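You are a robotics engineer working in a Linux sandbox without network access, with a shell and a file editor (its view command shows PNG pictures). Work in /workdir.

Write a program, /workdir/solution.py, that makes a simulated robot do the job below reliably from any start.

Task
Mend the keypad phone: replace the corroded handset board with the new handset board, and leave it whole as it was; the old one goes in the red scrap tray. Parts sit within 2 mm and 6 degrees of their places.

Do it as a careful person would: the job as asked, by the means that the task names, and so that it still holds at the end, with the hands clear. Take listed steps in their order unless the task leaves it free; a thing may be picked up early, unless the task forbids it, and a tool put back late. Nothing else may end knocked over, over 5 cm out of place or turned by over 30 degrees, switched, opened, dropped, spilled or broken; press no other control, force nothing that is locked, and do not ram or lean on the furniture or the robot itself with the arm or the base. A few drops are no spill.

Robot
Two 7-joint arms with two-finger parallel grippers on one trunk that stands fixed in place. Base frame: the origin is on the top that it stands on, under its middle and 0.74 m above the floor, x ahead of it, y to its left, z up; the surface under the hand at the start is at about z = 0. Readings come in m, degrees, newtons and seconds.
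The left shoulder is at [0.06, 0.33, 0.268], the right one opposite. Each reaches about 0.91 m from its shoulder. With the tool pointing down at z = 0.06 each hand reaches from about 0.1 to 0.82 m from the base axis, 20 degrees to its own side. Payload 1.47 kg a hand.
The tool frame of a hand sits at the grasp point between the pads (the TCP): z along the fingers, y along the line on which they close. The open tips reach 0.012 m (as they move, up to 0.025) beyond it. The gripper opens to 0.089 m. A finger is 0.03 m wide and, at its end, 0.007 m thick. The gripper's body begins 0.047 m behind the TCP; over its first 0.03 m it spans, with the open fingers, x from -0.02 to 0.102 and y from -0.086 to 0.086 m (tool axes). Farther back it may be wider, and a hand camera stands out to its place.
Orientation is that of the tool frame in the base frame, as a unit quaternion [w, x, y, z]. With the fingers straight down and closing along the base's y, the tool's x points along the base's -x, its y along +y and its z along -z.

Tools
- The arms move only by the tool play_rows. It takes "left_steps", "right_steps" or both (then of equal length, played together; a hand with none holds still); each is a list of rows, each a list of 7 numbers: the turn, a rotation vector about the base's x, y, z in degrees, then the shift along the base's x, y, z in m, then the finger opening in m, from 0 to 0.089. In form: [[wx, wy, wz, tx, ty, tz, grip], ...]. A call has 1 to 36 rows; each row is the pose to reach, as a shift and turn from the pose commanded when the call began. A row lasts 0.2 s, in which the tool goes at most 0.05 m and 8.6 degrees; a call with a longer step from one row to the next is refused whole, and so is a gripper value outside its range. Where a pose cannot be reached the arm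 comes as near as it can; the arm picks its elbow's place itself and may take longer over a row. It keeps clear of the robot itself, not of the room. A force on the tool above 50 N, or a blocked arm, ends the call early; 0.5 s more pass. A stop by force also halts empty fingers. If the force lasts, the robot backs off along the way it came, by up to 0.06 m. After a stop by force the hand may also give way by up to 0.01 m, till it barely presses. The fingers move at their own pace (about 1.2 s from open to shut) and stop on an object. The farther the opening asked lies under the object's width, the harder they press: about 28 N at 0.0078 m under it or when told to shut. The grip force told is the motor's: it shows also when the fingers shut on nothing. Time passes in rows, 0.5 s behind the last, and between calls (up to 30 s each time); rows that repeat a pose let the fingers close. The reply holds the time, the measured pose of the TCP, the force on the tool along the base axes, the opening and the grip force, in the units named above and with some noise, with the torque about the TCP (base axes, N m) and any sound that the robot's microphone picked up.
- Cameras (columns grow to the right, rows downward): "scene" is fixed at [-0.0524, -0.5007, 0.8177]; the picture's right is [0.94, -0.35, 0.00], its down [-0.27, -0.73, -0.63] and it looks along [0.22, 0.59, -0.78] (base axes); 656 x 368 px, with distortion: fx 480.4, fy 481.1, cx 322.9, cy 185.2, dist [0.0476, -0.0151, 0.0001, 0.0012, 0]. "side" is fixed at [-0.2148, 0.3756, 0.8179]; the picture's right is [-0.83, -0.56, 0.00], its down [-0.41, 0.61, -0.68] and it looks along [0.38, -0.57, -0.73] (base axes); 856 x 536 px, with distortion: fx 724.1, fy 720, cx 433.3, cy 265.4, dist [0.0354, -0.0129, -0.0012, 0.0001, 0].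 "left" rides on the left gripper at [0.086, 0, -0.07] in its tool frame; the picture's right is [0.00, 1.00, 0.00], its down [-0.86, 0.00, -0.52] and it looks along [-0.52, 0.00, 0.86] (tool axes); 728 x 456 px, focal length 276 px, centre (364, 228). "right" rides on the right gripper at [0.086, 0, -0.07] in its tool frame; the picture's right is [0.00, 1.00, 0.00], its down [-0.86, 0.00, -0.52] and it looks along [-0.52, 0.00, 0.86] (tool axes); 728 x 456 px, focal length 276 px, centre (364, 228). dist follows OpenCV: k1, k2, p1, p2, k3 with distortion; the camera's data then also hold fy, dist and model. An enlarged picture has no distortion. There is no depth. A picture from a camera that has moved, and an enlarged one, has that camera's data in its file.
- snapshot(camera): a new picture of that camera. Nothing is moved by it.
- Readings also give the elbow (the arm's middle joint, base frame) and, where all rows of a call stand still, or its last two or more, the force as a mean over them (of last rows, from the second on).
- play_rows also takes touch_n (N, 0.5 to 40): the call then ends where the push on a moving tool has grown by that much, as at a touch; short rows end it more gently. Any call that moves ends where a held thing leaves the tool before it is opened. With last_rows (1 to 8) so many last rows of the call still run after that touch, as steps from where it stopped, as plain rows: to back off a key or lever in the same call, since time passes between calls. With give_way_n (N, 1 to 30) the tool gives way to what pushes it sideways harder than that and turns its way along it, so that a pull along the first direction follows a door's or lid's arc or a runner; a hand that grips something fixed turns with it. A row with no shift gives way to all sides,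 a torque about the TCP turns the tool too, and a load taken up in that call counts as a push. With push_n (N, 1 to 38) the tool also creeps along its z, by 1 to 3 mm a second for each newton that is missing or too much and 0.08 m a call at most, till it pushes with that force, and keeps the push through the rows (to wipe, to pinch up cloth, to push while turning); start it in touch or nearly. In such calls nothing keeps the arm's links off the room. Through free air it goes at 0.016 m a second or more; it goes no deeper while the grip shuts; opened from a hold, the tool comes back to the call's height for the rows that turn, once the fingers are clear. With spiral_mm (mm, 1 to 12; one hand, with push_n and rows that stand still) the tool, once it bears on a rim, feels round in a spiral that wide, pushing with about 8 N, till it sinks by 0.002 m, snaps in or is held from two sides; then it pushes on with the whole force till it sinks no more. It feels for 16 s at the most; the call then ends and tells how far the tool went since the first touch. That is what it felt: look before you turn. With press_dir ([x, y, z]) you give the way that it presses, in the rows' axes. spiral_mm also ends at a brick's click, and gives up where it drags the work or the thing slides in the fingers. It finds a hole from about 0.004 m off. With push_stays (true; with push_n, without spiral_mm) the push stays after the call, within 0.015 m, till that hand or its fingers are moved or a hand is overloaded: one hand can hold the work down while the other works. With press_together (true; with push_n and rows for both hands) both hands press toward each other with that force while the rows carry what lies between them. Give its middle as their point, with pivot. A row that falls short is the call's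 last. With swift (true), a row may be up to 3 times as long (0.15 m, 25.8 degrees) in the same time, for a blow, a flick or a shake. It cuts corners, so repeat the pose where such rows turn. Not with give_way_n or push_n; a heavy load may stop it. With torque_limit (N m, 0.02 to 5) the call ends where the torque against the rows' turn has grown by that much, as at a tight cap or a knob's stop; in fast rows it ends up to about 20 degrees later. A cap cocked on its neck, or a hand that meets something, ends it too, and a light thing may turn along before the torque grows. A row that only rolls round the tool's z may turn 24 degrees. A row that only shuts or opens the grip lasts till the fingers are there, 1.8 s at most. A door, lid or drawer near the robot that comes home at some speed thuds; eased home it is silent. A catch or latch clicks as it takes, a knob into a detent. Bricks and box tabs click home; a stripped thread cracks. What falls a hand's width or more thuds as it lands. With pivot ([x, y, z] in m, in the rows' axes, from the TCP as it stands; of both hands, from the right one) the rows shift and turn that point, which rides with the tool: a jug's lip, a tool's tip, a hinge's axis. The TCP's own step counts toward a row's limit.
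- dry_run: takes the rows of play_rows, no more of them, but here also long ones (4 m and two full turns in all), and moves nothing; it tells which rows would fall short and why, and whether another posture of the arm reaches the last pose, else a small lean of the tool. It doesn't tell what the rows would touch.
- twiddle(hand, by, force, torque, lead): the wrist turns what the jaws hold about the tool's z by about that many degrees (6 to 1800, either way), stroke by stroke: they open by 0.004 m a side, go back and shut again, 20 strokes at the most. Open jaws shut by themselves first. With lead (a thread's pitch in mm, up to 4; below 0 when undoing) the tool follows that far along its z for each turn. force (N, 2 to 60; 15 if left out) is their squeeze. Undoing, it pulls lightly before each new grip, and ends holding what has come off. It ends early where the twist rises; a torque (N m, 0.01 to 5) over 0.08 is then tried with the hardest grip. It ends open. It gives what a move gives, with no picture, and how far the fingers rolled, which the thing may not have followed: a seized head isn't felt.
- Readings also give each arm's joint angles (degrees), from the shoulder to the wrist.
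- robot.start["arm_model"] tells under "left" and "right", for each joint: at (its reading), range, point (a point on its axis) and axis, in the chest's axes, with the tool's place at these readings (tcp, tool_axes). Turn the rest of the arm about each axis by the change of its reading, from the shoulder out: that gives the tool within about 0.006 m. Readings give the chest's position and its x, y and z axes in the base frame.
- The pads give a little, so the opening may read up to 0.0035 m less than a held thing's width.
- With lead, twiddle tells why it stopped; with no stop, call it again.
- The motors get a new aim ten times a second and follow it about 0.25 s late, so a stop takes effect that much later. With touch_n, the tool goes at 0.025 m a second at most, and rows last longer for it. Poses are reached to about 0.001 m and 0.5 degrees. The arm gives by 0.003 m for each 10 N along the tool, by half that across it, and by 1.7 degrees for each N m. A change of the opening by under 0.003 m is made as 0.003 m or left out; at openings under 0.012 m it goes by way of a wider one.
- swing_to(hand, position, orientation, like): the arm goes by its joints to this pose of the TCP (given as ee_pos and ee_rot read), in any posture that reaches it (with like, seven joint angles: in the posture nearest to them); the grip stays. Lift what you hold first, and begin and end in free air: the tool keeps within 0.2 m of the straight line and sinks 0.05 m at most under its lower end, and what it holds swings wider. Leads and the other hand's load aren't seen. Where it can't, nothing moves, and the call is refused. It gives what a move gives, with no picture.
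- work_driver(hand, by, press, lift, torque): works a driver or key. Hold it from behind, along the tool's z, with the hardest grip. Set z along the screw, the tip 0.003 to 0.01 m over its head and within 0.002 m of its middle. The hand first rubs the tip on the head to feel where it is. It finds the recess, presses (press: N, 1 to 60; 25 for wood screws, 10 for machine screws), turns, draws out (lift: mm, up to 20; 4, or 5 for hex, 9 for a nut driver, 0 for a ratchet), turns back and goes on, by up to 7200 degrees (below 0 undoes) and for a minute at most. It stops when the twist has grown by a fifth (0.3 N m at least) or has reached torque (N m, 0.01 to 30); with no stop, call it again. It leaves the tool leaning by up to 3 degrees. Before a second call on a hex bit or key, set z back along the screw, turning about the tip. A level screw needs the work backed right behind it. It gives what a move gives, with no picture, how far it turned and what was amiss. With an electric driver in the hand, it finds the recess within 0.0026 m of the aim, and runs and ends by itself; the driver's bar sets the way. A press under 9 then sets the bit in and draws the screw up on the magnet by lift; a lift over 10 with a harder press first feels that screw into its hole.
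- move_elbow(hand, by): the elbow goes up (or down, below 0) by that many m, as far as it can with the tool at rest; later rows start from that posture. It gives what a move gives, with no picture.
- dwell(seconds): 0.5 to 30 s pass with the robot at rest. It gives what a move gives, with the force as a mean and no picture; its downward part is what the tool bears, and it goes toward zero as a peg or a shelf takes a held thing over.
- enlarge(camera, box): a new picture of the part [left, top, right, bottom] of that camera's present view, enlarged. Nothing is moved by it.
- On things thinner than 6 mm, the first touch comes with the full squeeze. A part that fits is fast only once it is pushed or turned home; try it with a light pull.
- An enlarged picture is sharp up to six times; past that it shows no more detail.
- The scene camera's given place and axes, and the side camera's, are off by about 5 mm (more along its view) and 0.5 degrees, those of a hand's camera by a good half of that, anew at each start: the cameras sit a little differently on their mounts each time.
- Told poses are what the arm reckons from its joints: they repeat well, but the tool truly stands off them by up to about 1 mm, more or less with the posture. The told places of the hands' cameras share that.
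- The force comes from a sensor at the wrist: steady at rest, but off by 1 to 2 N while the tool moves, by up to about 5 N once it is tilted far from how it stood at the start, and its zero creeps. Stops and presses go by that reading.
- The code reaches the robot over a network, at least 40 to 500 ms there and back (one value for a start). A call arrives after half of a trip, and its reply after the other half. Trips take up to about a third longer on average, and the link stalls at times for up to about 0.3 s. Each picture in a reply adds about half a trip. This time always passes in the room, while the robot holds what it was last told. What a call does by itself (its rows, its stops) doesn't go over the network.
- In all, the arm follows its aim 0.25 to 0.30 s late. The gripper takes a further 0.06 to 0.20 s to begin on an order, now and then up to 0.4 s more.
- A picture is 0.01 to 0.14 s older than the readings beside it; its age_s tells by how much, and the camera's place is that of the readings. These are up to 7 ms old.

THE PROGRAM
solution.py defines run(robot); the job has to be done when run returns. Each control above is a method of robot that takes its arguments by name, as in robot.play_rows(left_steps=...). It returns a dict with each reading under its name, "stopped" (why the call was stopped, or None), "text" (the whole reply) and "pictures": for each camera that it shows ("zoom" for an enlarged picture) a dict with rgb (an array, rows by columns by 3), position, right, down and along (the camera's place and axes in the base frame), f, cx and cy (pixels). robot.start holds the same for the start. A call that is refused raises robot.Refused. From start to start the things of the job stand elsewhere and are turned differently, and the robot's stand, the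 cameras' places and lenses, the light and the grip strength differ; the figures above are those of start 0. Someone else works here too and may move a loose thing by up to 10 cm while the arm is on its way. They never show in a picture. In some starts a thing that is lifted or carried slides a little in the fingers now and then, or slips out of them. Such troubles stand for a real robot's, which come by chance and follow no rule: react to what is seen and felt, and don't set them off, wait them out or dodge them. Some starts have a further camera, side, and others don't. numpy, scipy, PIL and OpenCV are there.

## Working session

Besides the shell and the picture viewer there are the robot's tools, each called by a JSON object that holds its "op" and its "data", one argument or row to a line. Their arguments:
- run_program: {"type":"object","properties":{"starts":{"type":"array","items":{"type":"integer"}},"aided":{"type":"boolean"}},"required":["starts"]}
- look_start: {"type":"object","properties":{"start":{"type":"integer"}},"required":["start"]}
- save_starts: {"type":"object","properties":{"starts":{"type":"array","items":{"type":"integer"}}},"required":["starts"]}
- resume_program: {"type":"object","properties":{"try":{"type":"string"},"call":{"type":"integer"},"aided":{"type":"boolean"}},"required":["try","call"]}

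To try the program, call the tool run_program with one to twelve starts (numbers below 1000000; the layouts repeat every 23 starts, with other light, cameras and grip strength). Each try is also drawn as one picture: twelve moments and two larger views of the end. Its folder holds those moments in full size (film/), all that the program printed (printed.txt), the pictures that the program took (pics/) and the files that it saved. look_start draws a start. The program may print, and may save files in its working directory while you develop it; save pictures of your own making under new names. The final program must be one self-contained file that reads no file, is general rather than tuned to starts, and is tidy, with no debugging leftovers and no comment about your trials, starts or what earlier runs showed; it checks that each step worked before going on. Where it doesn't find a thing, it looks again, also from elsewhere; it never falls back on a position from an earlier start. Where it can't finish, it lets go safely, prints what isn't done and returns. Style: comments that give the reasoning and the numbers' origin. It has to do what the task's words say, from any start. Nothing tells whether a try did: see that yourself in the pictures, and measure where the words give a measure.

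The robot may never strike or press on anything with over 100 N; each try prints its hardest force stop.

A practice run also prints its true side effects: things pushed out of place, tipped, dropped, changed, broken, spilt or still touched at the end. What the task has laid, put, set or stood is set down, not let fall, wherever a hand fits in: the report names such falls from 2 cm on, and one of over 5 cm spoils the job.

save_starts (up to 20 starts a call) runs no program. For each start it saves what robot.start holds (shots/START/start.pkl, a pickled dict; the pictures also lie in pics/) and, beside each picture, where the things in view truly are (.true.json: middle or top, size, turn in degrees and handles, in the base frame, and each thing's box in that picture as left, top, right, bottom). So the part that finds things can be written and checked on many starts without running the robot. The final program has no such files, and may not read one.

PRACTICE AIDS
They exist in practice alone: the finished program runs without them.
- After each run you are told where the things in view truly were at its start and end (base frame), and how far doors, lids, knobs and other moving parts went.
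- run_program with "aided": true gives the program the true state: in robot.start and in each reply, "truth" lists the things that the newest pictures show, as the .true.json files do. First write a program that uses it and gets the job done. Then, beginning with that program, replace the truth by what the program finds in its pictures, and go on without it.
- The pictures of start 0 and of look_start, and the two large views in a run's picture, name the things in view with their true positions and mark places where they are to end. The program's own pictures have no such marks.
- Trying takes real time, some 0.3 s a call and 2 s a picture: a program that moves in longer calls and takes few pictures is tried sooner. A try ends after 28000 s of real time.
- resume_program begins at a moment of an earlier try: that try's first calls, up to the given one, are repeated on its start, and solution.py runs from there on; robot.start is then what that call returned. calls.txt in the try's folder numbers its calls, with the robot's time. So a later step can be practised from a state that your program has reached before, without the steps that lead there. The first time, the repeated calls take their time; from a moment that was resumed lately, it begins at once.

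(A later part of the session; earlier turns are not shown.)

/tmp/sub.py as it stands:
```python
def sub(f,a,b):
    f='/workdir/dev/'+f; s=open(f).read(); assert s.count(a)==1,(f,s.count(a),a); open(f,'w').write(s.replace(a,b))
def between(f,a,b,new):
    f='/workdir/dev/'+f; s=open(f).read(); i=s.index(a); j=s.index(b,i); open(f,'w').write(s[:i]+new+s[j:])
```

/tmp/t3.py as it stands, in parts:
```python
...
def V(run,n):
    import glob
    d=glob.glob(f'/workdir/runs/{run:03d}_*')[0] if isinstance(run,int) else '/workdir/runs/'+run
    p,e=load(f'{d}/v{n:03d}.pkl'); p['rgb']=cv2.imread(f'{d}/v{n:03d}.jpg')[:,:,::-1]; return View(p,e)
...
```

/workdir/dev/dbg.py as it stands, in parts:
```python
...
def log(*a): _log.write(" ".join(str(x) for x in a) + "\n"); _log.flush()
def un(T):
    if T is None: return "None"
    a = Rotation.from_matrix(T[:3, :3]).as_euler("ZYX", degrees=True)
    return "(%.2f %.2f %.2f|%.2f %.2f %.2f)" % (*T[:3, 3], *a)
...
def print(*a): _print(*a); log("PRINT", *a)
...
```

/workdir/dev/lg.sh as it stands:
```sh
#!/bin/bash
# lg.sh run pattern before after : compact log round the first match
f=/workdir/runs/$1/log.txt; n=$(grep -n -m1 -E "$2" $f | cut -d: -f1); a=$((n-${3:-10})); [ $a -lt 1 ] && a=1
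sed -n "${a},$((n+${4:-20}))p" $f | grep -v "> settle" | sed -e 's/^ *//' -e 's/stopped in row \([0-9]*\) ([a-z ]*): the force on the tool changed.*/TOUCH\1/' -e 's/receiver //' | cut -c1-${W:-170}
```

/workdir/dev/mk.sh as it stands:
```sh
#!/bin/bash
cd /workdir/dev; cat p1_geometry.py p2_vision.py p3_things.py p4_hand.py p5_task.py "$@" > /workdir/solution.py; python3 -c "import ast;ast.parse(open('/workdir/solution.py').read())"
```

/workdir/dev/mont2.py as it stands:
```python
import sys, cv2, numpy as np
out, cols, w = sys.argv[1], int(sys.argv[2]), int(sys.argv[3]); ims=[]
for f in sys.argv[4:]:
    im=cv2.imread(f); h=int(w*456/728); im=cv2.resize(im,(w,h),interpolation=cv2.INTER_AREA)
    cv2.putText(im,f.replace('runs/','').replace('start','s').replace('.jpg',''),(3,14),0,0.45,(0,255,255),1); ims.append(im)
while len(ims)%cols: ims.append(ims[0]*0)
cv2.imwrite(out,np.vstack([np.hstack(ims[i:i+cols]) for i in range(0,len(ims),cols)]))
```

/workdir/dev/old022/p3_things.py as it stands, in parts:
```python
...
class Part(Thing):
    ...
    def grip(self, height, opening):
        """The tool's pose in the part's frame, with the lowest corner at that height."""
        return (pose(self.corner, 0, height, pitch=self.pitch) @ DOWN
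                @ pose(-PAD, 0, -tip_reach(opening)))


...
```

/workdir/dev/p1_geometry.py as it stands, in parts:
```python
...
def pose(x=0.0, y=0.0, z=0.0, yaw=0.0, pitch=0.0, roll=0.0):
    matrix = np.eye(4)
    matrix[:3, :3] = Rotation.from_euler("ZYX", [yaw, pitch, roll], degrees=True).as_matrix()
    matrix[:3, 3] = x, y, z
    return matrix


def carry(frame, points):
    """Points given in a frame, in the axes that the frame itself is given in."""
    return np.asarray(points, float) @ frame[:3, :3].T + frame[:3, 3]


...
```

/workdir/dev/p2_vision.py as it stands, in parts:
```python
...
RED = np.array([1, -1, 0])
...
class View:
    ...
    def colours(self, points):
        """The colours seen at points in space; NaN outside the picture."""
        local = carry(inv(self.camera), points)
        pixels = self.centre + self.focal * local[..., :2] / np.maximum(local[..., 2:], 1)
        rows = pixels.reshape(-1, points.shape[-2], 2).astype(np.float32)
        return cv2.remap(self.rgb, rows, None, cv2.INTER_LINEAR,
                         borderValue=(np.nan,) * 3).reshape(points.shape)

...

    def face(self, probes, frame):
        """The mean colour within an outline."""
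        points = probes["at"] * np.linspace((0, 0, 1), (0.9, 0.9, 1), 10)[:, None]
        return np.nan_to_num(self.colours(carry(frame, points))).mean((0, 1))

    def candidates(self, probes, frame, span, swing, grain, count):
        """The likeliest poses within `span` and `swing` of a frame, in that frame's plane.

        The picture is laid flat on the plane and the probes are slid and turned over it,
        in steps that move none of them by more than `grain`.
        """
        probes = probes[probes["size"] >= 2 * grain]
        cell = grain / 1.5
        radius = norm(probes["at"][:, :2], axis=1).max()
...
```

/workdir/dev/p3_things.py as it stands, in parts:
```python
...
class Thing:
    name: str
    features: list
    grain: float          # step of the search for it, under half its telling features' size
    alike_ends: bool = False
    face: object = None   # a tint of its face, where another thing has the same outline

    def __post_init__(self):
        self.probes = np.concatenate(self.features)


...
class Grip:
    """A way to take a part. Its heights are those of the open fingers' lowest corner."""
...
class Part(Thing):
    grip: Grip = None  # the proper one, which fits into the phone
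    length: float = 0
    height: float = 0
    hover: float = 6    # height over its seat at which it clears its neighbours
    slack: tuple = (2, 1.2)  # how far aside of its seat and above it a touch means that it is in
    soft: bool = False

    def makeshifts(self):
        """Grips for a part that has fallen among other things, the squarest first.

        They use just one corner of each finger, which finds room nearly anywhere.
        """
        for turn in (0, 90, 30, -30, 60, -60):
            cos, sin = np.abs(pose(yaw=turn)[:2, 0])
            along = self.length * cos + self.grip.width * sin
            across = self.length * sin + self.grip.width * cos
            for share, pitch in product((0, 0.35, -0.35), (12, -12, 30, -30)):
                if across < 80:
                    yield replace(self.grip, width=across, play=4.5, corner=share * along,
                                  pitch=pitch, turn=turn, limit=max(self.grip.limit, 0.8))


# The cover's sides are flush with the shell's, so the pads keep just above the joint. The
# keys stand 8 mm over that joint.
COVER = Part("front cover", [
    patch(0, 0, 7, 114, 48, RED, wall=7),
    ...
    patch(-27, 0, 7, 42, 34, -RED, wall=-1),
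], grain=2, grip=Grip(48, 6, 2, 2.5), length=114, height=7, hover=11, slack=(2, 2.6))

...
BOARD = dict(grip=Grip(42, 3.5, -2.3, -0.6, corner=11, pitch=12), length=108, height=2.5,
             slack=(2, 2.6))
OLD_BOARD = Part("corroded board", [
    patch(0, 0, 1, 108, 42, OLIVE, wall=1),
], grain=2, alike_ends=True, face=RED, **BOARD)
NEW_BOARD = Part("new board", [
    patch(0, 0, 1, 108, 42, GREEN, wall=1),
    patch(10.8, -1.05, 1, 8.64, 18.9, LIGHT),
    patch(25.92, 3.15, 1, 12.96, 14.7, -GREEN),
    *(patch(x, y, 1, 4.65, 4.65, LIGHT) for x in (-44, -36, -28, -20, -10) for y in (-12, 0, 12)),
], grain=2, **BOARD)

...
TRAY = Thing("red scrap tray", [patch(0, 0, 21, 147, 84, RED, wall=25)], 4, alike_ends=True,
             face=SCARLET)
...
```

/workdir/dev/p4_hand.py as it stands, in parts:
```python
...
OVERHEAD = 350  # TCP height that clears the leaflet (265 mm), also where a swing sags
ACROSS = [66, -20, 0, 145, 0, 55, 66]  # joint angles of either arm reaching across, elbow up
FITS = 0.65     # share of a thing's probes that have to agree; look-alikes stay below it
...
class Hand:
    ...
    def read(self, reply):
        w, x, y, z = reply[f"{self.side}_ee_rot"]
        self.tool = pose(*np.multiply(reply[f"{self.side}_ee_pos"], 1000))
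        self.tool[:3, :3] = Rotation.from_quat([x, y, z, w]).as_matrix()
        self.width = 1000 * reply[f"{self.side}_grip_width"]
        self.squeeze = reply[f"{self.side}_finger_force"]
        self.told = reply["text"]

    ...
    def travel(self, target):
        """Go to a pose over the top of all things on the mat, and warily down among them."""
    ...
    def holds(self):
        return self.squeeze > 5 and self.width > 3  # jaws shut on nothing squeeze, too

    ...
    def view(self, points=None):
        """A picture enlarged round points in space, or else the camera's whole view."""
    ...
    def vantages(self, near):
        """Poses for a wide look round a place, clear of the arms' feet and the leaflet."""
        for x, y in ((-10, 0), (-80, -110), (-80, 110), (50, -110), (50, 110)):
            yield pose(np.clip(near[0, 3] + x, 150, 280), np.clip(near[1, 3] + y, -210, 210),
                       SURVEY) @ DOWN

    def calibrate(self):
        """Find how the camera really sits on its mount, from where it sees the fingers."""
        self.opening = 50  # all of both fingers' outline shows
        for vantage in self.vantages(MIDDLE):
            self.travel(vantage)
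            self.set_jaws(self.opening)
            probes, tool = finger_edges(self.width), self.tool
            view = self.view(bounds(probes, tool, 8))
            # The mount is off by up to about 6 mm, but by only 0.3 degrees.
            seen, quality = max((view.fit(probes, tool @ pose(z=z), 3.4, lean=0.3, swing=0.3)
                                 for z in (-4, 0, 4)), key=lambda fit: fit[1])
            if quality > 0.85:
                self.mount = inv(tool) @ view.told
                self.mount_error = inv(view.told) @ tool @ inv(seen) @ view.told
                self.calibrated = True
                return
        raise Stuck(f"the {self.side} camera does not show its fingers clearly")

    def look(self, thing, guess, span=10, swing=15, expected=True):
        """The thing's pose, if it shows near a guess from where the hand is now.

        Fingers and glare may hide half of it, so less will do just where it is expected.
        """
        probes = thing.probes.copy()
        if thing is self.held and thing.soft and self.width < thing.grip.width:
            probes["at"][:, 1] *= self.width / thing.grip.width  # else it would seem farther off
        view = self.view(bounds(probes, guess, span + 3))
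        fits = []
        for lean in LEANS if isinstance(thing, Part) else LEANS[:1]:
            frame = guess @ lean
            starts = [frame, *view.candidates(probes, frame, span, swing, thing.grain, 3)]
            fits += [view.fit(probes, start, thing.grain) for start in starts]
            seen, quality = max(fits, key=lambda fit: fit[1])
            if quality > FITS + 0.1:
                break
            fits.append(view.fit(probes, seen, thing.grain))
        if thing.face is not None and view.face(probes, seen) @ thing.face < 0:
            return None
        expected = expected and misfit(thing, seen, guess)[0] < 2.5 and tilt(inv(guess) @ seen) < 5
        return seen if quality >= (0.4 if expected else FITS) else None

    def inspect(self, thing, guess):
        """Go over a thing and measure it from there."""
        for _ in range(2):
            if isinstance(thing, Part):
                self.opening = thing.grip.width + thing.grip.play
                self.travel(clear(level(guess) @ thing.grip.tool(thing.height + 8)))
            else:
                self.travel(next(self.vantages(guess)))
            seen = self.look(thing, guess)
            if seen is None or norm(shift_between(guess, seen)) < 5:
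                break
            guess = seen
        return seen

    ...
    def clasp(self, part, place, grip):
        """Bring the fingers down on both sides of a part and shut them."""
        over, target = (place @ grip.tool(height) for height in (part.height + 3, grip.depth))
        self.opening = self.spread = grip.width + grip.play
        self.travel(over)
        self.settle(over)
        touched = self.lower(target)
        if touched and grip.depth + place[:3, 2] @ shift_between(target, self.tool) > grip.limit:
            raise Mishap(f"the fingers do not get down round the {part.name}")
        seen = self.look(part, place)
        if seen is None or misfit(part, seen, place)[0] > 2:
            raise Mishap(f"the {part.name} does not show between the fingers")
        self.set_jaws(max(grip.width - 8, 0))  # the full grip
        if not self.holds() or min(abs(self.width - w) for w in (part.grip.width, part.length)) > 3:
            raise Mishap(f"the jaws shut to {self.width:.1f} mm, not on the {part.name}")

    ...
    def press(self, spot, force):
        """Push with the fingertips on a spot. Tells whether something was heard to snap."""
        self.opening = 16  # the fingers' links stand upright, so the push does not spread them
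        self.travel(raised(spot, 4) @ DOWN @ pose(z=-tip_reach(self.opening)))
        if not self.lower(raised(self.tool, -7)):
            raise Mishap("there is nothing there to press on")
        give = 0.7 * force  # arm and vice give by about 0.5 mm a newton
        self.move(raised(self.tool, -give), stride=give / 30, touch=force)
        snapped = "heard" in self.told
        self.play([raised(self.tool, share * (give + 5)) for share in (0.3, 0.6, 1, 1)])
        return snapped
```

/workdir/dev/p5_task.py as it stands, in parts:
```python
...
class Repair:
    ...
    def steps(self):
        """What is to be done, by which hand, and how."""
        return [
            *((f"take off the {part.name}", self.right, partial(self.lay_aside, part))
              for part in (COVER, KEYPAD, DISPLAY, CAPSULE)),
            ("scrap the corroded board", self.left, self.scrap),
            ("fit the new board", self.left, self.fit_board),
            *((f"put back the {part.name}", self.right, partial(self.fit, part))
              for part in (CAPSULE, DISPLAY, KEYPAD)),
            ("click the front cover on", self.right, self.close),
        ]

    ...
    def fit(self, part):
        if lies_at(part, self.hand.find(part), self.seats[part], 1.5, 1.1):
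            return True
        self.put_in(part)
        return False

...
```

View /tmp/m.png

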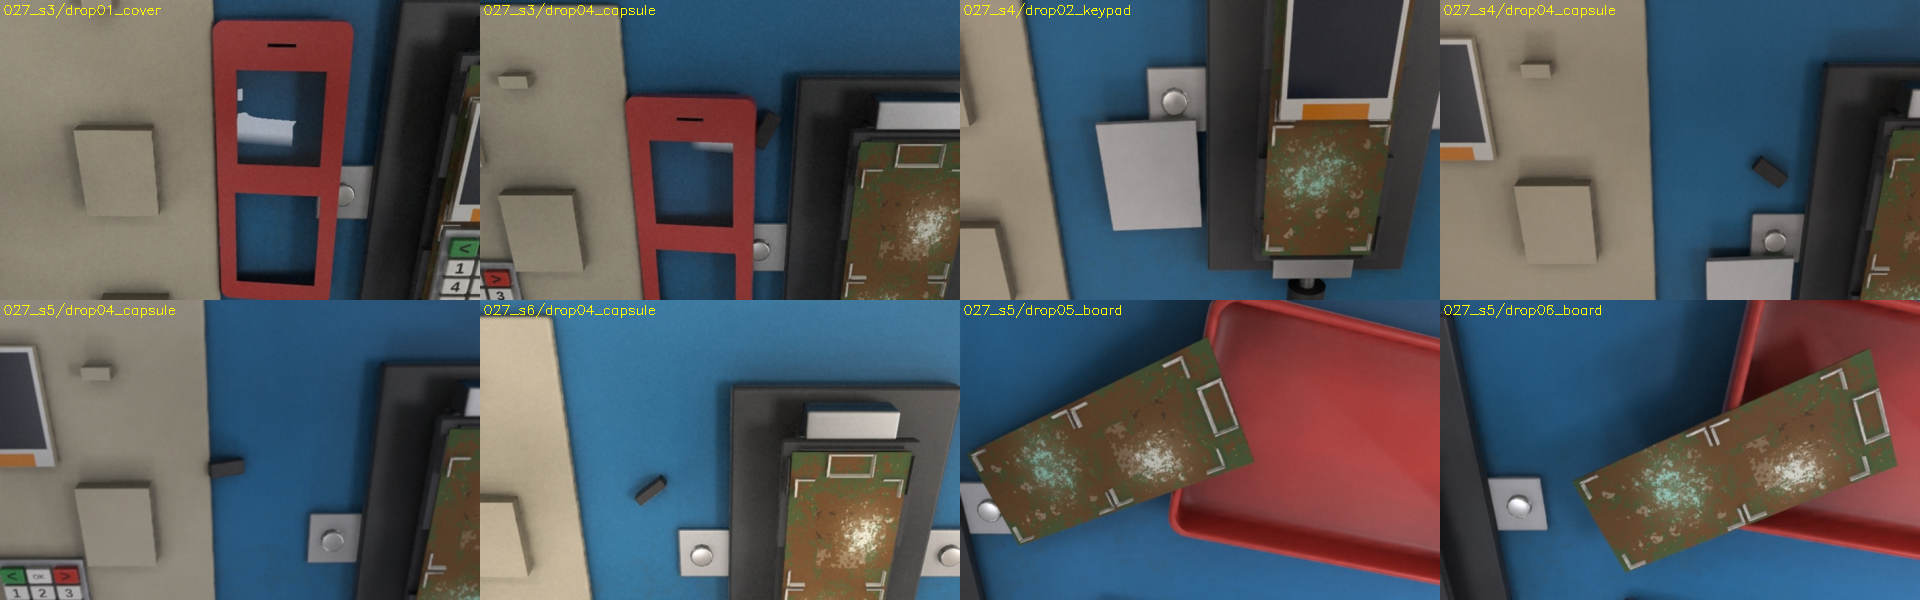

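```bash
cd /workdir; W=130 dev/lg.sh 027_start5 "DROP corroded" 0 135 | grep -v "^misfit\|^#.*F \[.*0\.[0-9] $" | head -120
```

```text
DROP corroded board (207.52 -141.70 66.10|-0.01 11.82 -179.75)
PRINT Trying again: the corroded board was let go on purpose.
> let_go 
> release 
> find red scrap tray 
look v358 red scrap tray (215.27 -212.67 6.43|-101.85 0.27 -0.42) q 0.78 2
> find corroded board 
look v360 corroded board None q 0.25 205
look v364 corroded board (226.94 -101.08 18.13|113.35 13.48 7.95) q 0.92 4
look v366 corroded board (227.24 -101.65 17.48|-66.73 -12.85 -8.91) q 0.89 4
> clasp corroded board (227.24 -101.65 17.48|-66.73 -12.85 -8.91) G(t0 c11 p12 w42) 
> lower (228.99 -96.50 40.39|-68.58 -0.99 171.32) 
look v370 corroded board (227.61 -101.46 17.79|-66.73 -12.93 -8.57) q 0.86 4
#371 t768 l (229.20 -95.50 40.70|-68.50 -1.14 -8.80) F [0.0, 0.3, 0.0] w42.0 27.2 
#372 t770 l (229.60 -96.30 46.30|-68.50 -1.14 -8.80) F [0.0, 0.2, -0.6] w42.0 26.7 
#373 t772 l (228.00 -102.30 67.40|-66.86 11.91 0.12) F [-0.1, 0.5, 0.0] w42.0 27.5 
look v374 corroded board (227.72 -102.05 43.85|-67.02 -0.42 0.28) q 0.67 205
grip (0.97 -0.02 23.72|0.03 12.22 -0.19)
> bring_over (215.27 -212.67 6.43|-101.85 0.00 0.00) 
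#375 t776 l (215.10 -213.40 65.70|-101.70 12.21 -0.27) F [-0.3, 0.2, 0.2] w42.0 27.1 
look v376 corroded board (215.10 -212.70 41.92|-101.64 -0.13 -0.16) q 0.83 4
grip (0.91 0.03 23.65|0.00 12.33 -0.26)
look v377 tray's end (216.06 -212.19 6.64|-101.69 -0.03 -0.14) q 1.0 4
> touch_down (216.06 -212.19 6.64|-101.69 0.00 0.00) 
#378 t779 l (215.80 -212.80 42.20|-101.55 12.29 -0.35) F [-0.3, 0.1, 0.6] w42.0 26.9 
> lower (215.80 -212.80 22.20|-101.55 12.29 179.65) 
#379 t783 l (215.80 -212.80 33.50|-101.55 12.29 -0.35) F [-0.1, 0.5, 1.1] w42.0 27.1 TOUCH19
look v380 tray's end (216.31 -211.89 6.00|-101.69 -0.02 -0.19) q 1.0 2
> release 
> find red scrap tray 
look v384 red scrap tray (216.15 -210.96 9.80|-101.60 -2.92 -0.00) q 0.8 2
> find corroded board 
look v386 corroded board (215.97 -212.06 6.59|-101.36 -0.25 0.07) q 0.97 4
RESULT ok scrap the corroded board
> find new board 
look v390 new board (215.94 -212.06 6.90|-101.38 -0.23 0.25) q 0.66 205
look v392 new board (216.27 -212.06 6.69|-101.39 -0.15 0.07) q 0.63 204
> clasp new board (216.27 -212.06 6.69|-101.39 0.00 0.00) G(t0 c11 p12 w42) 
> lower (216.04 -213.19 30.20|-101.39 12.00 180.00) 
#395 t832 l (216.40 -213.40 33.80|-101.38 12.13 -0.31) F [0.0, -0.2, 0.5] w44.7 0.0 TOUCH10
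PRINT Trying another grip: the fingers do not get down round the new board.
> release 
> find new board 
look v399 new board None q 0.61 205
look v403 new board None q 0.65 205
look v405 new board None q 0.64 205
look v407 new board (218.24 -212.31 6.94|-100.78 -0.27 0.26) q 0.66 205
look v409 new board (218.55 -212.46 6.70|-100.79 -0.14 0.04) q 0.64 204
> clasp new board (218.55 -212.46 6.70|-100.79 0.00 0.00) G(t0 c0 p12 w42) 
> lower (220.40 -202.76 30.09|-100.79 12.00 -180.00) 
#413 t901 l (220.30 -203.10 32.90|-100.58 12.01 0.27) F [0.0, 0.4, 1.2] w44.7 0.1 TOUCH12
look v414 new board (220.49 -212.50 6.63|-100.57 -0.15 -0.10) q 0.54 205
PRINT Trying another grip: the new board does not show between the fingers.
> release 
> find new board 
look v418 new board (220.16 -212.20 6.58|-100.61 -0.15 0.05) q 0.62 205
PRINT Trying again: the new board has moved.
> let_go 
> release 
> find new board 
look v422 new board (220.43 -212.43 6.69|-100.60 -0.17 0.28) q 0.59 203
> clasp new board (220.43 -212.43 6.69|-100.60 0.00 0.00) G(t0 c11 p12 w42) 
```

```bash
cd /workdir; cat /tmp/t3.py; cat > /tmp/face.py <<'E'
exec(open('/tmp/t3.py').read())
import glob,re
for run in sorted(glob.glob('/workdir/runs/02[1267]_start*')):
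    out={}
    for l in open(run+'/log.txt'):
        m=re.match(r'\s*look v(\d+) (new board|corroded board) \(([^|]*)\|([^)]*)\) q ([\d.]+)',l)
        if not m: continue
        v=V(run.split('/')[-1],int(m[1])); xyz=list(map(float,m[3].split())); a=list(map(float,m[4].split()))
        T=pose(*xyz,*a); c=v.face(NEW_BOARD.probes,T)
        out.setdefault(m[2],[]).append(((c[0]-c[1])/c.mean(),float(m[5])))
    print(run.split('/')[-1], *['%s n%d %.2f..%.2f q%.2f'%(k[:3],len(v),min(x for x,_ in v),max(x for x,_ in v),min(q for _,q in v)) for k,v in out.items()])
E
python3 /tmp/face.py
```

```text
exec(open('/tmp/t2.py').read().split("if __name__")[0])
def V(run,n):
    import glob
    d=glob.glob(f'/workdir/runs/{run:03d}_*')[0] if isinstance(run,int) else '/workdir/runs/'+run
    p,e=load(f'{d}/v{n:03d}.pkl'); p['rgb']=cv2.imread(f'{d}/v{n:03d}.jpg')[:,:,::-1]; return View(p,e)
def draw(v,probes,T,name,res=0.1,z=None,m=6):
    r=np.abs(probes['at'][:,:2]).max(0)+m; z=probes['at'][:,2].max() if z is None else z
    xs=np.arange(-r[0],r[0],res); ys=np.arange(r[1],-r[1],-res); X,Y=np.meshgrid(xs,ys)
    im=np.nan_to_num(v.colours(carry(T,np.stack([X,Y,X*0+z],-1)))).astype(np.uint8)[:,:,::-1].copy()
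    for p in probes:
        a,b=[(int((q[0]+r[0])/res),int((r[1]-q[1])/res)) for q in (p['at']-p['along'],p['at']+p['along'])]; cv2.line(im,a,b,(255,0,255),1)
    cv2.imwrite(name,im)
021_start10
021_start11
021_start12
021_start5
021_start6
021_start7
021_start8
021_start9
022_start0
022_start1
022_start10
022_start11
022_start2
022_start3
022_start4
022_start5
022_start6
022_start7
022_start8
022_start9
026_start13 cor n5 0.08..0.12 q0.69 new n7 -0.39..-0.07 q0.84
026_start14 cor n5 0.14..0.17 q0.72 new n7 -0.36..-0.09 q0.84
027_start0 cor n10 0.09..0.12 q0.72 new n12 -0.39..-0.09 q0.84
027_start1 cor n10 0.09..0.18 q0.78 new n11 -0.42..-0.08 q0.93
027_start2 cor n9 0.17..0.26 q0.78 new n12 -0.45..-0.23 q0.91
027_start3 cor n20 0.14..0.18 q0.72 new n11 -0.41..-0.34 q0.91
027_start4 cor n9 0.15..0.19 q0.69 new n12 -0.36..-0.13 q0.84
027_start5 cor n9 0.11..0.19 q0.67 new n17 -0.36..0.15 q0.42
027_start6 cor n9 0.23..0.31 q0.69 new n21 -0.41..-0.24 q0.92
027_start7 cor n9 0.14..0.23 q0.72 new n12 -0.33..-0.03 q0.83
```

```bash
cd /workdir; ls runs/021_start5 | head -5; cat > /tmp/face.py <<'E'
exec(open('/tmp/t3.py').read())
import glob,re
for run in sorted(glob.glob('/workdir/runs/02[67]_start*')):
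    out={}
    for l in open(run+'/log.txt'):
        m=re.match(r'\s*look v(\d+) (new board|corroded board) \(([^|]*)\|([^)]*)\) q ([\d.]+)',l)
        if not m: continue
        v=V(run.split('/')[-1],int(m[1])); xyz=list(map(float,m[3].split())); a=list(map(float,m[4].split()))
        T=pose(*xyz,*a)
        pts = NEW_BOARD.probes["at"] * np.linspace((0, 0, 1), (0.9, 0.9, 1), 10)[:, None]
        g=np.stack(np.broadcast_arrays(np.linspace(-50,50,40)[:,None],np.linspace(-18,18,15),1.0),-1)
        c=v.colours(carry(T,g)); d=(c[...,0]-c[...,1])/c.mean(-1)
        out.setdefault(m[2],[]).append((np.nanmedian(d),np.nanmean(d>0)))
    print(run.split('/')[-1], *['%s med %.2f..%.2f share %.2f..%.2f'%(k[:3],min(x for x,_ in v),max(x for x,_ in v),min(q for _,q in v),max(q for _,q in v)) for k,v in out.items()])
E
python3 /tmp/face.py
```

```text
calls.txt
film
film.png
log.txt
pics
026_start13 cor med 0.16..0.19 share 0.77..0.81 new med -0.54..-0.10 share 0.00..0.01
026_start14 cor med 0.22..0.26 share 0.85..0.89 new med -0.54..-0.19 share 0.10..0.16
027_start0 cor med 0.16..0.20 share 0.78..0.82 new med -0.57..-0.12 share 0.02..0.06
027_start1 cor med 0.18..0.20 share 0.81..0.86 new med -0.61..-0.15 share 0.04..0.09
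027_start2 cor med 0.26..0.29 share 0.88..0.92 new med -0.73..-0.40 share 0.13..0.17
027_start3 cor med 0.22..0.25 share 0.85..0.90 new med -0.70..-0.56 share 0.09..0.14
027_start4 cor med 0.23..0.26 share 0.85..0.90 new med -0.54..-0.24 share 0.10..0.16
027_start5 cor med 0.19..0.22 share 0.83..0.86 new med -0.52..0.22 share 0.06..0.86
027_start6 cor med 0.31..0.36 share 0.93..0.95 new med -0.66..-0.40 share 0.15..0.19
027_start7 cor med 0.22..0.24 share 0.86..0.90 new med -0.49..-0.06 share 0.10..0.20
```

```bash
cd /workdir; cat > /tmp/a.py <<'E'
exec(open('/tmp/t3.py').read())
v=V('027_start5',388); thing=NEW_BOARD; grain=2
starts=[s for h in (7,22) for s in v.candidates(thing.probes,pose(235,0,h),220,180,grain,6)]
for s in starts:
    f,q=v.fit(thing.probes,s,grain); print(un(s),un(f),round(q,2))
E
python3 /tmp/a.py; python3 dev/mont2.py /tmp/m.png 2 728 runs/027_start5/v388.jpg runs/027_start5/v390.jpg
```

```text
[ 216.33 -212.      7.   -100.23    0.      0.  ] [ 216.19 -212.15    6.8  -101.15   -0.41   -0.21] 0.68
[ 216.33 -212.      7.     79.77    0.      0.  ] [ 216.3  -212.01    7.06   78.77    0.52   -1.17] 0.39
[ 215.   -221.33    7.   -102.27    0.      0.  ] [ 214.93 -219.61    8.03 -101.44   -0.22    0.3 ] 0.44
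[184.33 180.     7.     0.     0.     0.  ] [187.86 176.25  10.94   1.57   3.34  -2.94] 0.47
[128.33 180.     7.   180.     0.     0.  ] [ 131.52  176.18   12.5  -179.33   -2.77    2.57] 0.5
[175.   200.     7.    49.09   0.     0.  ] [173.41 201.4    5.67  59.51   8.21   1.46] 0.44
[ 221.67 -200.     22.   -102.27    0.      0.  ] [ 216.27 -211.98    6.99 -101.17   -0.36   -0.16] 0.67
[ 223.   -197.33   22.     79.77    0.      0.  ] [ 217.6  -207.64    9.19   79.19    2.64   -2.75] 0.33
[180.33 186.67  22.    55.23   0.     0.  ] [180.36 186.88  23.17  57.8    0.22  -0.55] 0.28
[ 219.   -208.     22.   -104.32    0.      0.  ] [ 215.17 -220.48    9.45 -100.28   -4.47    0.39] 0.44
[193.67 169.33  22.     0.     0.     0.  ] [188.94 175.17  12.56   1.72   3.29  -3.31] 0.47
[ 139.    169.33   22.   -180.      0.      0.  ] [ 132.22  175.35   13.56 -179.29   -2.69    2.9 ] 0.5
```

View /tmp/m.png

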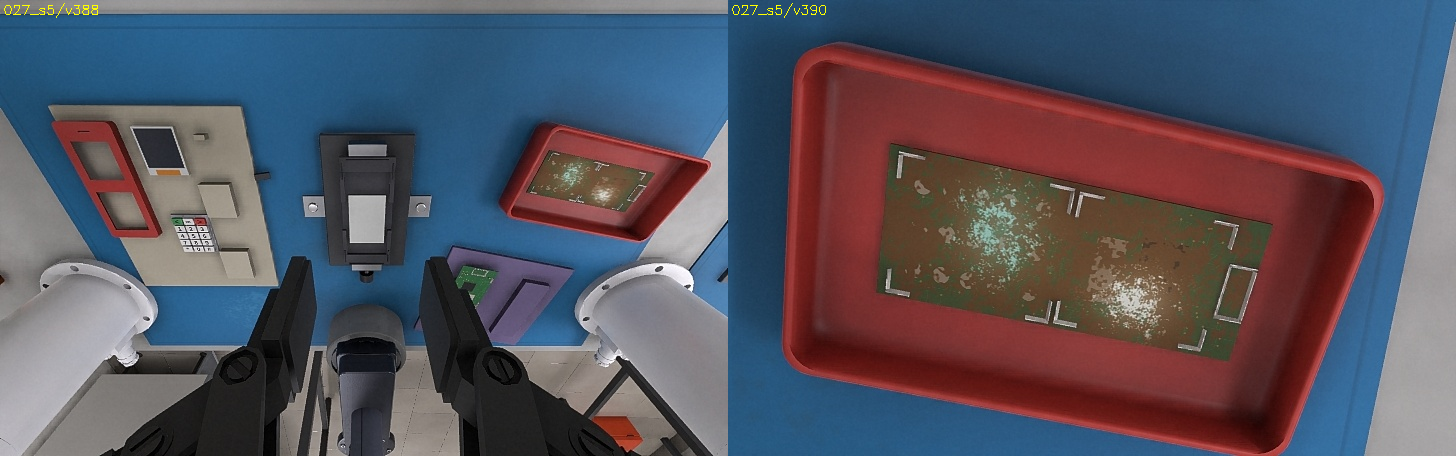

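```bash
cd /workdir/dev; python3 - <<'E'
exec(open('/tmp/sub.py').read())
between('p2_vision.py','    def face(self','    def candidates','''    def share(self, probes, frame, tint):
        """How much of the area within an outline has some of a tint."""
        rings = np.sqrt(np.linspace((0.05, 0.05, 1), (0.8, 0.8, 1), 10))
        return np.mean(self.colours(carry(frame, probes["at"] * rings[:, None])) @ tint > 0)

''')
sub('p4_hand.py',"view.face(probes, seen) @ thing.face < 0:","view.share(probes, seen, thing.face) < 0.4:")
sub('p3_things.py',"], grain=2, **BOARD)","], grain=2, face=-RED, **BOARD)")
sub('p3_things.py',"# a tint of its face, where another thing has the same outline","# the tint of most of its face, where others have a like outline")
E
cat /tmp/t2.py | head -20; cat > /tmp/face.py <<'E'
exec(open('/tmp/t3.py').read())
import glob,re
for run in sorted(glob.glob('/workdir/runs/02[67]_start*')):
    out={}
    for l in open(run+'/log.txt'):
        m=re.match(r'\s*look v(\d+) (new board|corroded board|red scrap tray) \(([^|]*)\|([^)]*)\) q ([\d.]+)',l)
        if not m: continue
        th={'new board':NEW_BOARD,'corroded board':OLD_BOARD,'red scrap tray':TRAY}[m[2]]
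        v=V(run.split('/')[-1],int(m[1])); xyz=list(map(float,m[3].split())); a=list(map(float,m[4].split()))
        out.setdefault(m[2],[]).append(v.share(th.probes,pose(*xyz,*a),th.face))
    print(run.split('/')[-1], *['%s %.2f..%.2f'%(k[:3],min(v),max(v)) for k,v in out.items()])
E
python3 /tmp/face.py
```

```text
import sys,pickle,time,warnings; warnings.simplefilter('ignore')
exec(''.join(open(f'/workdir/dev/{n}.py').read() for n in('p1_geometry','p2_vision','p3_things')))
np.set_printoptions(precision=2,suppress=True,linewidth=220)
def load(f): return pickle.load(open(f,'rb'))
def un(T): return np.r_[T[:3,3],Rotation.from_matrix(T[:3,:3]).as_euler('ZYX',degrees=True)]
MOUNT=pose(86.2,0,-70.3)@pose(pitch=-31.13)@pose(yaw=90)
def fix(s): return pose(*load(f'/workdir/dev/calj{s}.pkl'))
if __name__=='__main__':
  for s in range(4):
    p=load(f'/workdir/runs/008_start{s}/f50.pkl'); v=View(p,np.eye(4)); tool=v.told@inv(MOUNT)
    w=50
    P=finger_edges(w)
    out=[]
    for d in [(0,0,0),(4,0,0),(-4,0,0),(0,4,0),(0,-4,0),(0,0,5),(0,0,-5),(4,4,5),(-4,-4,-5)]:
        T,q=v.fit(P,tool@pose(*d),3.4,0.3,0.3); out.append((round(q,2),un(inv(tool)@T)[:3].round(1).tolist()))
    print(s,w,out)
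    T,q=v.fit(P,tool,3.4,0.3,0.3)
    E=inv(v.told)@tool@inv(T)@v.told
    print('  ',un(E),un(fix(s)), 'diff at part',carry(inv(fix(s)),carry(inv(MOUNT),[0,0,25]))-carry(inv(E),carry(inv(MOUNT),[0,0,25])))
  for s in range(4):
026_start13 red 0.73..1.00 cor 0.77..0.81 new 0.97..1.00
026_start14 red 0.79..1.00 cor 0.86..0.89 new 0.79..0.84
027_start0 red 0.73..1.00 cor 0.79..0.82 new 0.90..0.93
027_start1 red 0.74..1.00 cor 0.81..0.85 new 0.86..0.91
027_start2 red 0.79..1.00 cor 0.90..0.93 new 0.77..0.82
027_start3 red 0.73..1.00 cor 0.85..0.91 new 0.81..0.84
027_start4 red 0.78..1.00 cor 0.88..0.90 new 0.79..0.83
027_start5 red 0.74..1.00 cor 0.83..0.85 new 0.20..0.88
027_start6 red 0.82..1.00 cor 0.95..0.97 new 0.75..0.80
027_start7 red 0.77..1.00 cor 0.87..0.91 new 0.74..0.84
```

```bash
cd /workdir/dev; python3 - <<'E'
exec(open('/tmp/sub.py').read())
f='p4_hand.py'
sub(f,"view.share(probes, seen, thing.face) < 0.4:","view.share(probes, seen, thing.face) < 0.5:")
sub(f,'''    def calibrate(self):''','''    def overlook(self, vantage):
        self.opening = NARROW  # so that the fingers hide little
        self.travel(vantage)

    def calibrate(self):''')
sub(f,"                self.travel(next(self.vantages(guess)))\n            seen = self.look(thing, guess)\n","                self.overlook(next(self.vantages(guess)))\n            seen = self.look(thing, guess)\n")
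sub(f,"            self.travel(vantage)\n            view = self.view()","            self.overlook(vantage)\n            view = self.view()")
sub(f,"                    self.travel(next(self.vantages(guess)))\n                    seen","                    self.overlook(next(self.vantages(guess)))\n                    seen")
sub(f,"        self.opening = 16  # the fingers' links stand upright, so the push does not spread them\n","        self.opening = NARROW\n")
sub(f,"ACROSS = [","NARROW = 16     # opening at which the fingers' links stand upright, so a push does not spread them\nACROSS = [")
E
cd ..; grep "> clasp\|PRINT\|look v.*cover\|TOUCH\|stopped in" runs/027_start3/log.txt | sed -n '1,70p' | sed -e 's/^ *//' -e 's/stopped in row \([0-9]*\) ([a-z ]*): the force on the tool changed.*/TOUCH\1/' -e 's/front cover/C/g' -e 's/PRINT Trying another grip: //' | cut -c1-110
```

```text
look v018 C (190.24 -0.47 26.05|-0.02 -0.33 0.02) q 0.97 4
look v020 C (190.40 0.18 26.54|-0.05 -0.29 -0.02) q 0.85 3
> clasp C (190.40 0.18 26.54|-0.05 0.00 0.00) G(t0 c15 p0 w48) 
look v023 C (190.25 -0.14 26.03|-0.00 -0.23 0.02) q 0.86 4
look v027 C (190.64 0.70 42.32|-0.02 -0.24 -0.07) q 0.83 4
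PRINT Trying again: the C was let go on purpose.
look v037 C None q 0.1 205
look v041 C (198.54 79.69 4.49|0.45 -0.01 -6.92) q 1.0 4
look v043 C (198.90 79.88 5.55|0.49 -0.32 -7.37) q 0.87 2
> clasp C (198.90 79.88 5.55|0.49 -0.32 -7.37) G(t0 c15 p0 w48) 
#46 t82 r (198.70 83.80 33.00|0.57 0.04 -7.34) F [0.1, 0.0, 0.5] w54.0 0.1 TOUCH9
the fingers do not get down round the C.
look v050 C (198.72 79.93 5.33|0.49 -0.27 -7.42) q 0.87 2
> clasp C (198.72 79.93 5.33|0.49 -0.27 -7.42) G(t0 c0 p12 w48) 
#53 t94 r (187.90 83.80 35.70|-0.93 12.02 -7.71) F [0.2, -0.3, 0.8] w54.0 0.0 TOUCH11
the fingers do not get down round the C.
look v057 C (198.88 79.91 5.34|0.49 -0.29 -7.42) q 0.87 2
> clasp C (198.88 79.91 5.34|0.49 -0.29 -7.42) G(t0 c0 p-12 w48) 
#61 t109 r (208.30 83.50 35.50|2.11 -12.40 -7.73) F [0.1, -0.1, 0.4] w54.0 0.1 TOUCH9
the fingers do not get down round the C.
look v065 C (198.68 79.97 5.18|0.50 -0.27 -7.41) q 0.87 2
> clasp C (198.68 79.97 5.18|0.50 -0.27 -7.41) G(t0 c0 p-30 w48) 
#78 t140 r (200.70 84.30 37.50|4.56 -29.92 -8.59) F [0.3, -0.3, 0.4] w54.0 0.0 TOUCH10
the fingers do not get down round the C.
look v082 C (198.84 79.62 5.17|0.46 -0.28 -7.44) q 0.87 2
> clasp C (198.84 79.62 5.17|0.46 -0.28 -7.44) G(t0 c40 p12 w48) 
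#86 t155 r (229.20 84.60 35.50|-1.04 12.02 -7.72) F [-0.1, -0.2, 0.5] w54.0 0.1 TOUCH9
the fingers do not get down round the C.
look v090 C (198.69 80.05 5.11|0.49 -0.27 -7.41) q 0.87 2
> clasp C (198.69 80.05 5.11|0.49 -0.27 -7.41) G(t0 c40 p-12 w48) 
#96 t173 r (249.20 84.30 35.40|2.06 -12.07 -7.49) F [0.0, -0.4, 0.8] w54.0 0.0 TOUCH11
the fingers do not get down round the C.
look v100 C (198.59 79.72 5.31|0.51 -0.27 -7.39) q 0.87 2
> clasp C (198.59 79.72 5.31|0.51 -0.27 -7.39) G(t0 c40 p-30 w48) 
#104 t188 r (240.40 84.40 37.50|4.54 -29.78 -8.57) F [0.6, -0.4, 0.8] w54.0 0.0 TOUCH11
the fingers do not get down round the C.
look v108 C (198.69 79.79 5.07|0.48 -0.27 -7.38) q 0.87 2
> clasp C (198.69 79.79 5.07|0.48 -0.27 -7.38) G(t0 c-40 p12 w48) 
#111 t201 r (148.20 83.70 35.40|-1.12 11.54 -7.60) F [-0.1, -0.4, 0.9] w54.0 0.0 TOUCH9
the fingers do not get down round the C.
look v115 C (198.39 79.70 5.31|0.47 -0.29 -7.44) q 0.87 2
> clasp C (198.39 79.70 5.31|0.47 -0.29 -7.44) G(t0 c-40 p-12 w48) 
#120 t217 r (168.40 83.20 35.60|1.84 -12.20 -7.46) F [-0.1, -0.2, 0.1] w54.0 0.0 TOUCH10
the fingers do not get down round the C.
look v124 C (198.56 79.75 5.11|0.49 -0.26 -7.41) q 0.87 2
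> clasp C (198.56 79.75 5.11|0.49 -0.26 -7.41) G(t0 c-40 p-30 w48) 
#127 t230 r (160.60 83.80 37.40|4.51 -30.16 -8.35) F [0.2, -0.4, 0.9] w54.0 0.1 TOUCH9
the fingers do not get down round the C.
look v131 C (198.52 80.05 5.28|0.48 -0.28 -7.45) q 0.87 2
PRINT RESULT FAIL take off the C no grip takes the C
> clasp keypad (163.28 -0.02 27.26|0.05 0.00 0.00) G(t0 c15 p0 w33) 
PRINT Trying again: the keypad was let go on purpose.
> clasp keypad (162.94 2.74 27.88|1.35 0.00 0.00) G(t0 c15 p0 w33) 
#171 t300 r (163.20 178.50 34.80|-0.69 0.11 -0.12) F [0.4, 0.0, 0.7] w32.0 16.8 TOUCH21
> clasp display (211.41 -0.49 27.16|0.00 0.00 0.00) G(t0 c10 p7 w36) 
#187 t326 r (209.70 -0.20 52.50|0.12 6.88 0.01) F [0.4, -0.5, 0.4] w39.6 0.1 TOUCH14
PRINT Trying again: the display was let go on purpose.
> clasp display (211.50 1.61 27.66|-0.42 0.00 0.00) G(t0 c10 p7 w36) 
#223 t383 r (248.30 181.40 33.80|0.19 7.57 -2.40) F [0.2, -0.5, 1.0] w36.0 18.7 TOUCH17
> clasp receiver capsule (239.18 -0.15 27.31|-0.01 0.00 0.00) G(t0 c15 p0 w14) 
#235 t402 r (239.50 0.60 53.50|-0.00 0.23 -0.11) F [0.4, -0.6, 0.7] w20.0 0.1 TOUCH11
PRINT Trying again: the receiver capsule was let go on purpose.
PRINT RESULT FAIL take off the receiver capsule the receiver capsule is nowhere to be seen
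> clasp corroded board (190.39 -0.02 26.26|0.25 0.00 0.00) G(t0 c11 p12 w42) 
PRINT Trying again: the corroded board was let go on purpose.
> clasp corroded board (199.02 -37.00 18.54|-2.48 1.78 32.16) G(t0 c11 p12 w42) 
#374 t753 l (200.20 -51.00 41.10|4.37 11.89 32.95) F [0.4, 0.5, -0.1] w44.8 0.1 TOUCH10
the fingers do not get down round the corroded board.
> clasp corroded board (199.22 -37.06 18.82|-2.53 1.75 32.19) G(t0 c0 p12 w42) 
#382 t767 l (189.30 -51.30 42.40|3.76 11.83 32.99) F [0.3, 0.4, -0.2] w45.2 0.1 TOUCH8
```

```bash
cd /workdir/dev; python3 - <<'E'
exec(open('/tmp/sub.py').read())
f='p3_things.py'
sub(f,"    grip: Grip = None  # the proper one, which fits into the phone\n","    grip: Grip = None   # the proper one, which fits into the phone\n    spares: tuple = ()  # further grips of its own\n")
sub(f,'''        They use just one corner of each finger, which finds room nearly anywhere.
        """
''','''        Most use just one corner of each finger, which finds room nearly anywhere.
        """
        yield from self.spares
''')
sub(f,"# keys stand 8 mm over that joint.\n","# keys stand 8 mm over that joint. Off the phone, the bar between its windows gives a hold, too.\n")
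sub(f,"length=114, height=7, hover=11, slack=(2, 2.6))","length=114, height=7, hover=11, slack=(2, 2.6),\n    spares=[Grip(12, 8, 2, 4.5, turn=turn) for turn in (90, -90)])")
sub('p4_hand.py','''        if not self.holds() or min(abs(self.width - w) for w in (part.grip.width, part.length)) > 3:
''','''        widths = np.array([grip.width, part.grip.width, part.length])  # a part may turn square
        if not self.holds() or np.abs(self.width - widths).min() > 3:
''')
E
cd ..; dev/mk.sh dbg.py
```

```text
(no output)
```

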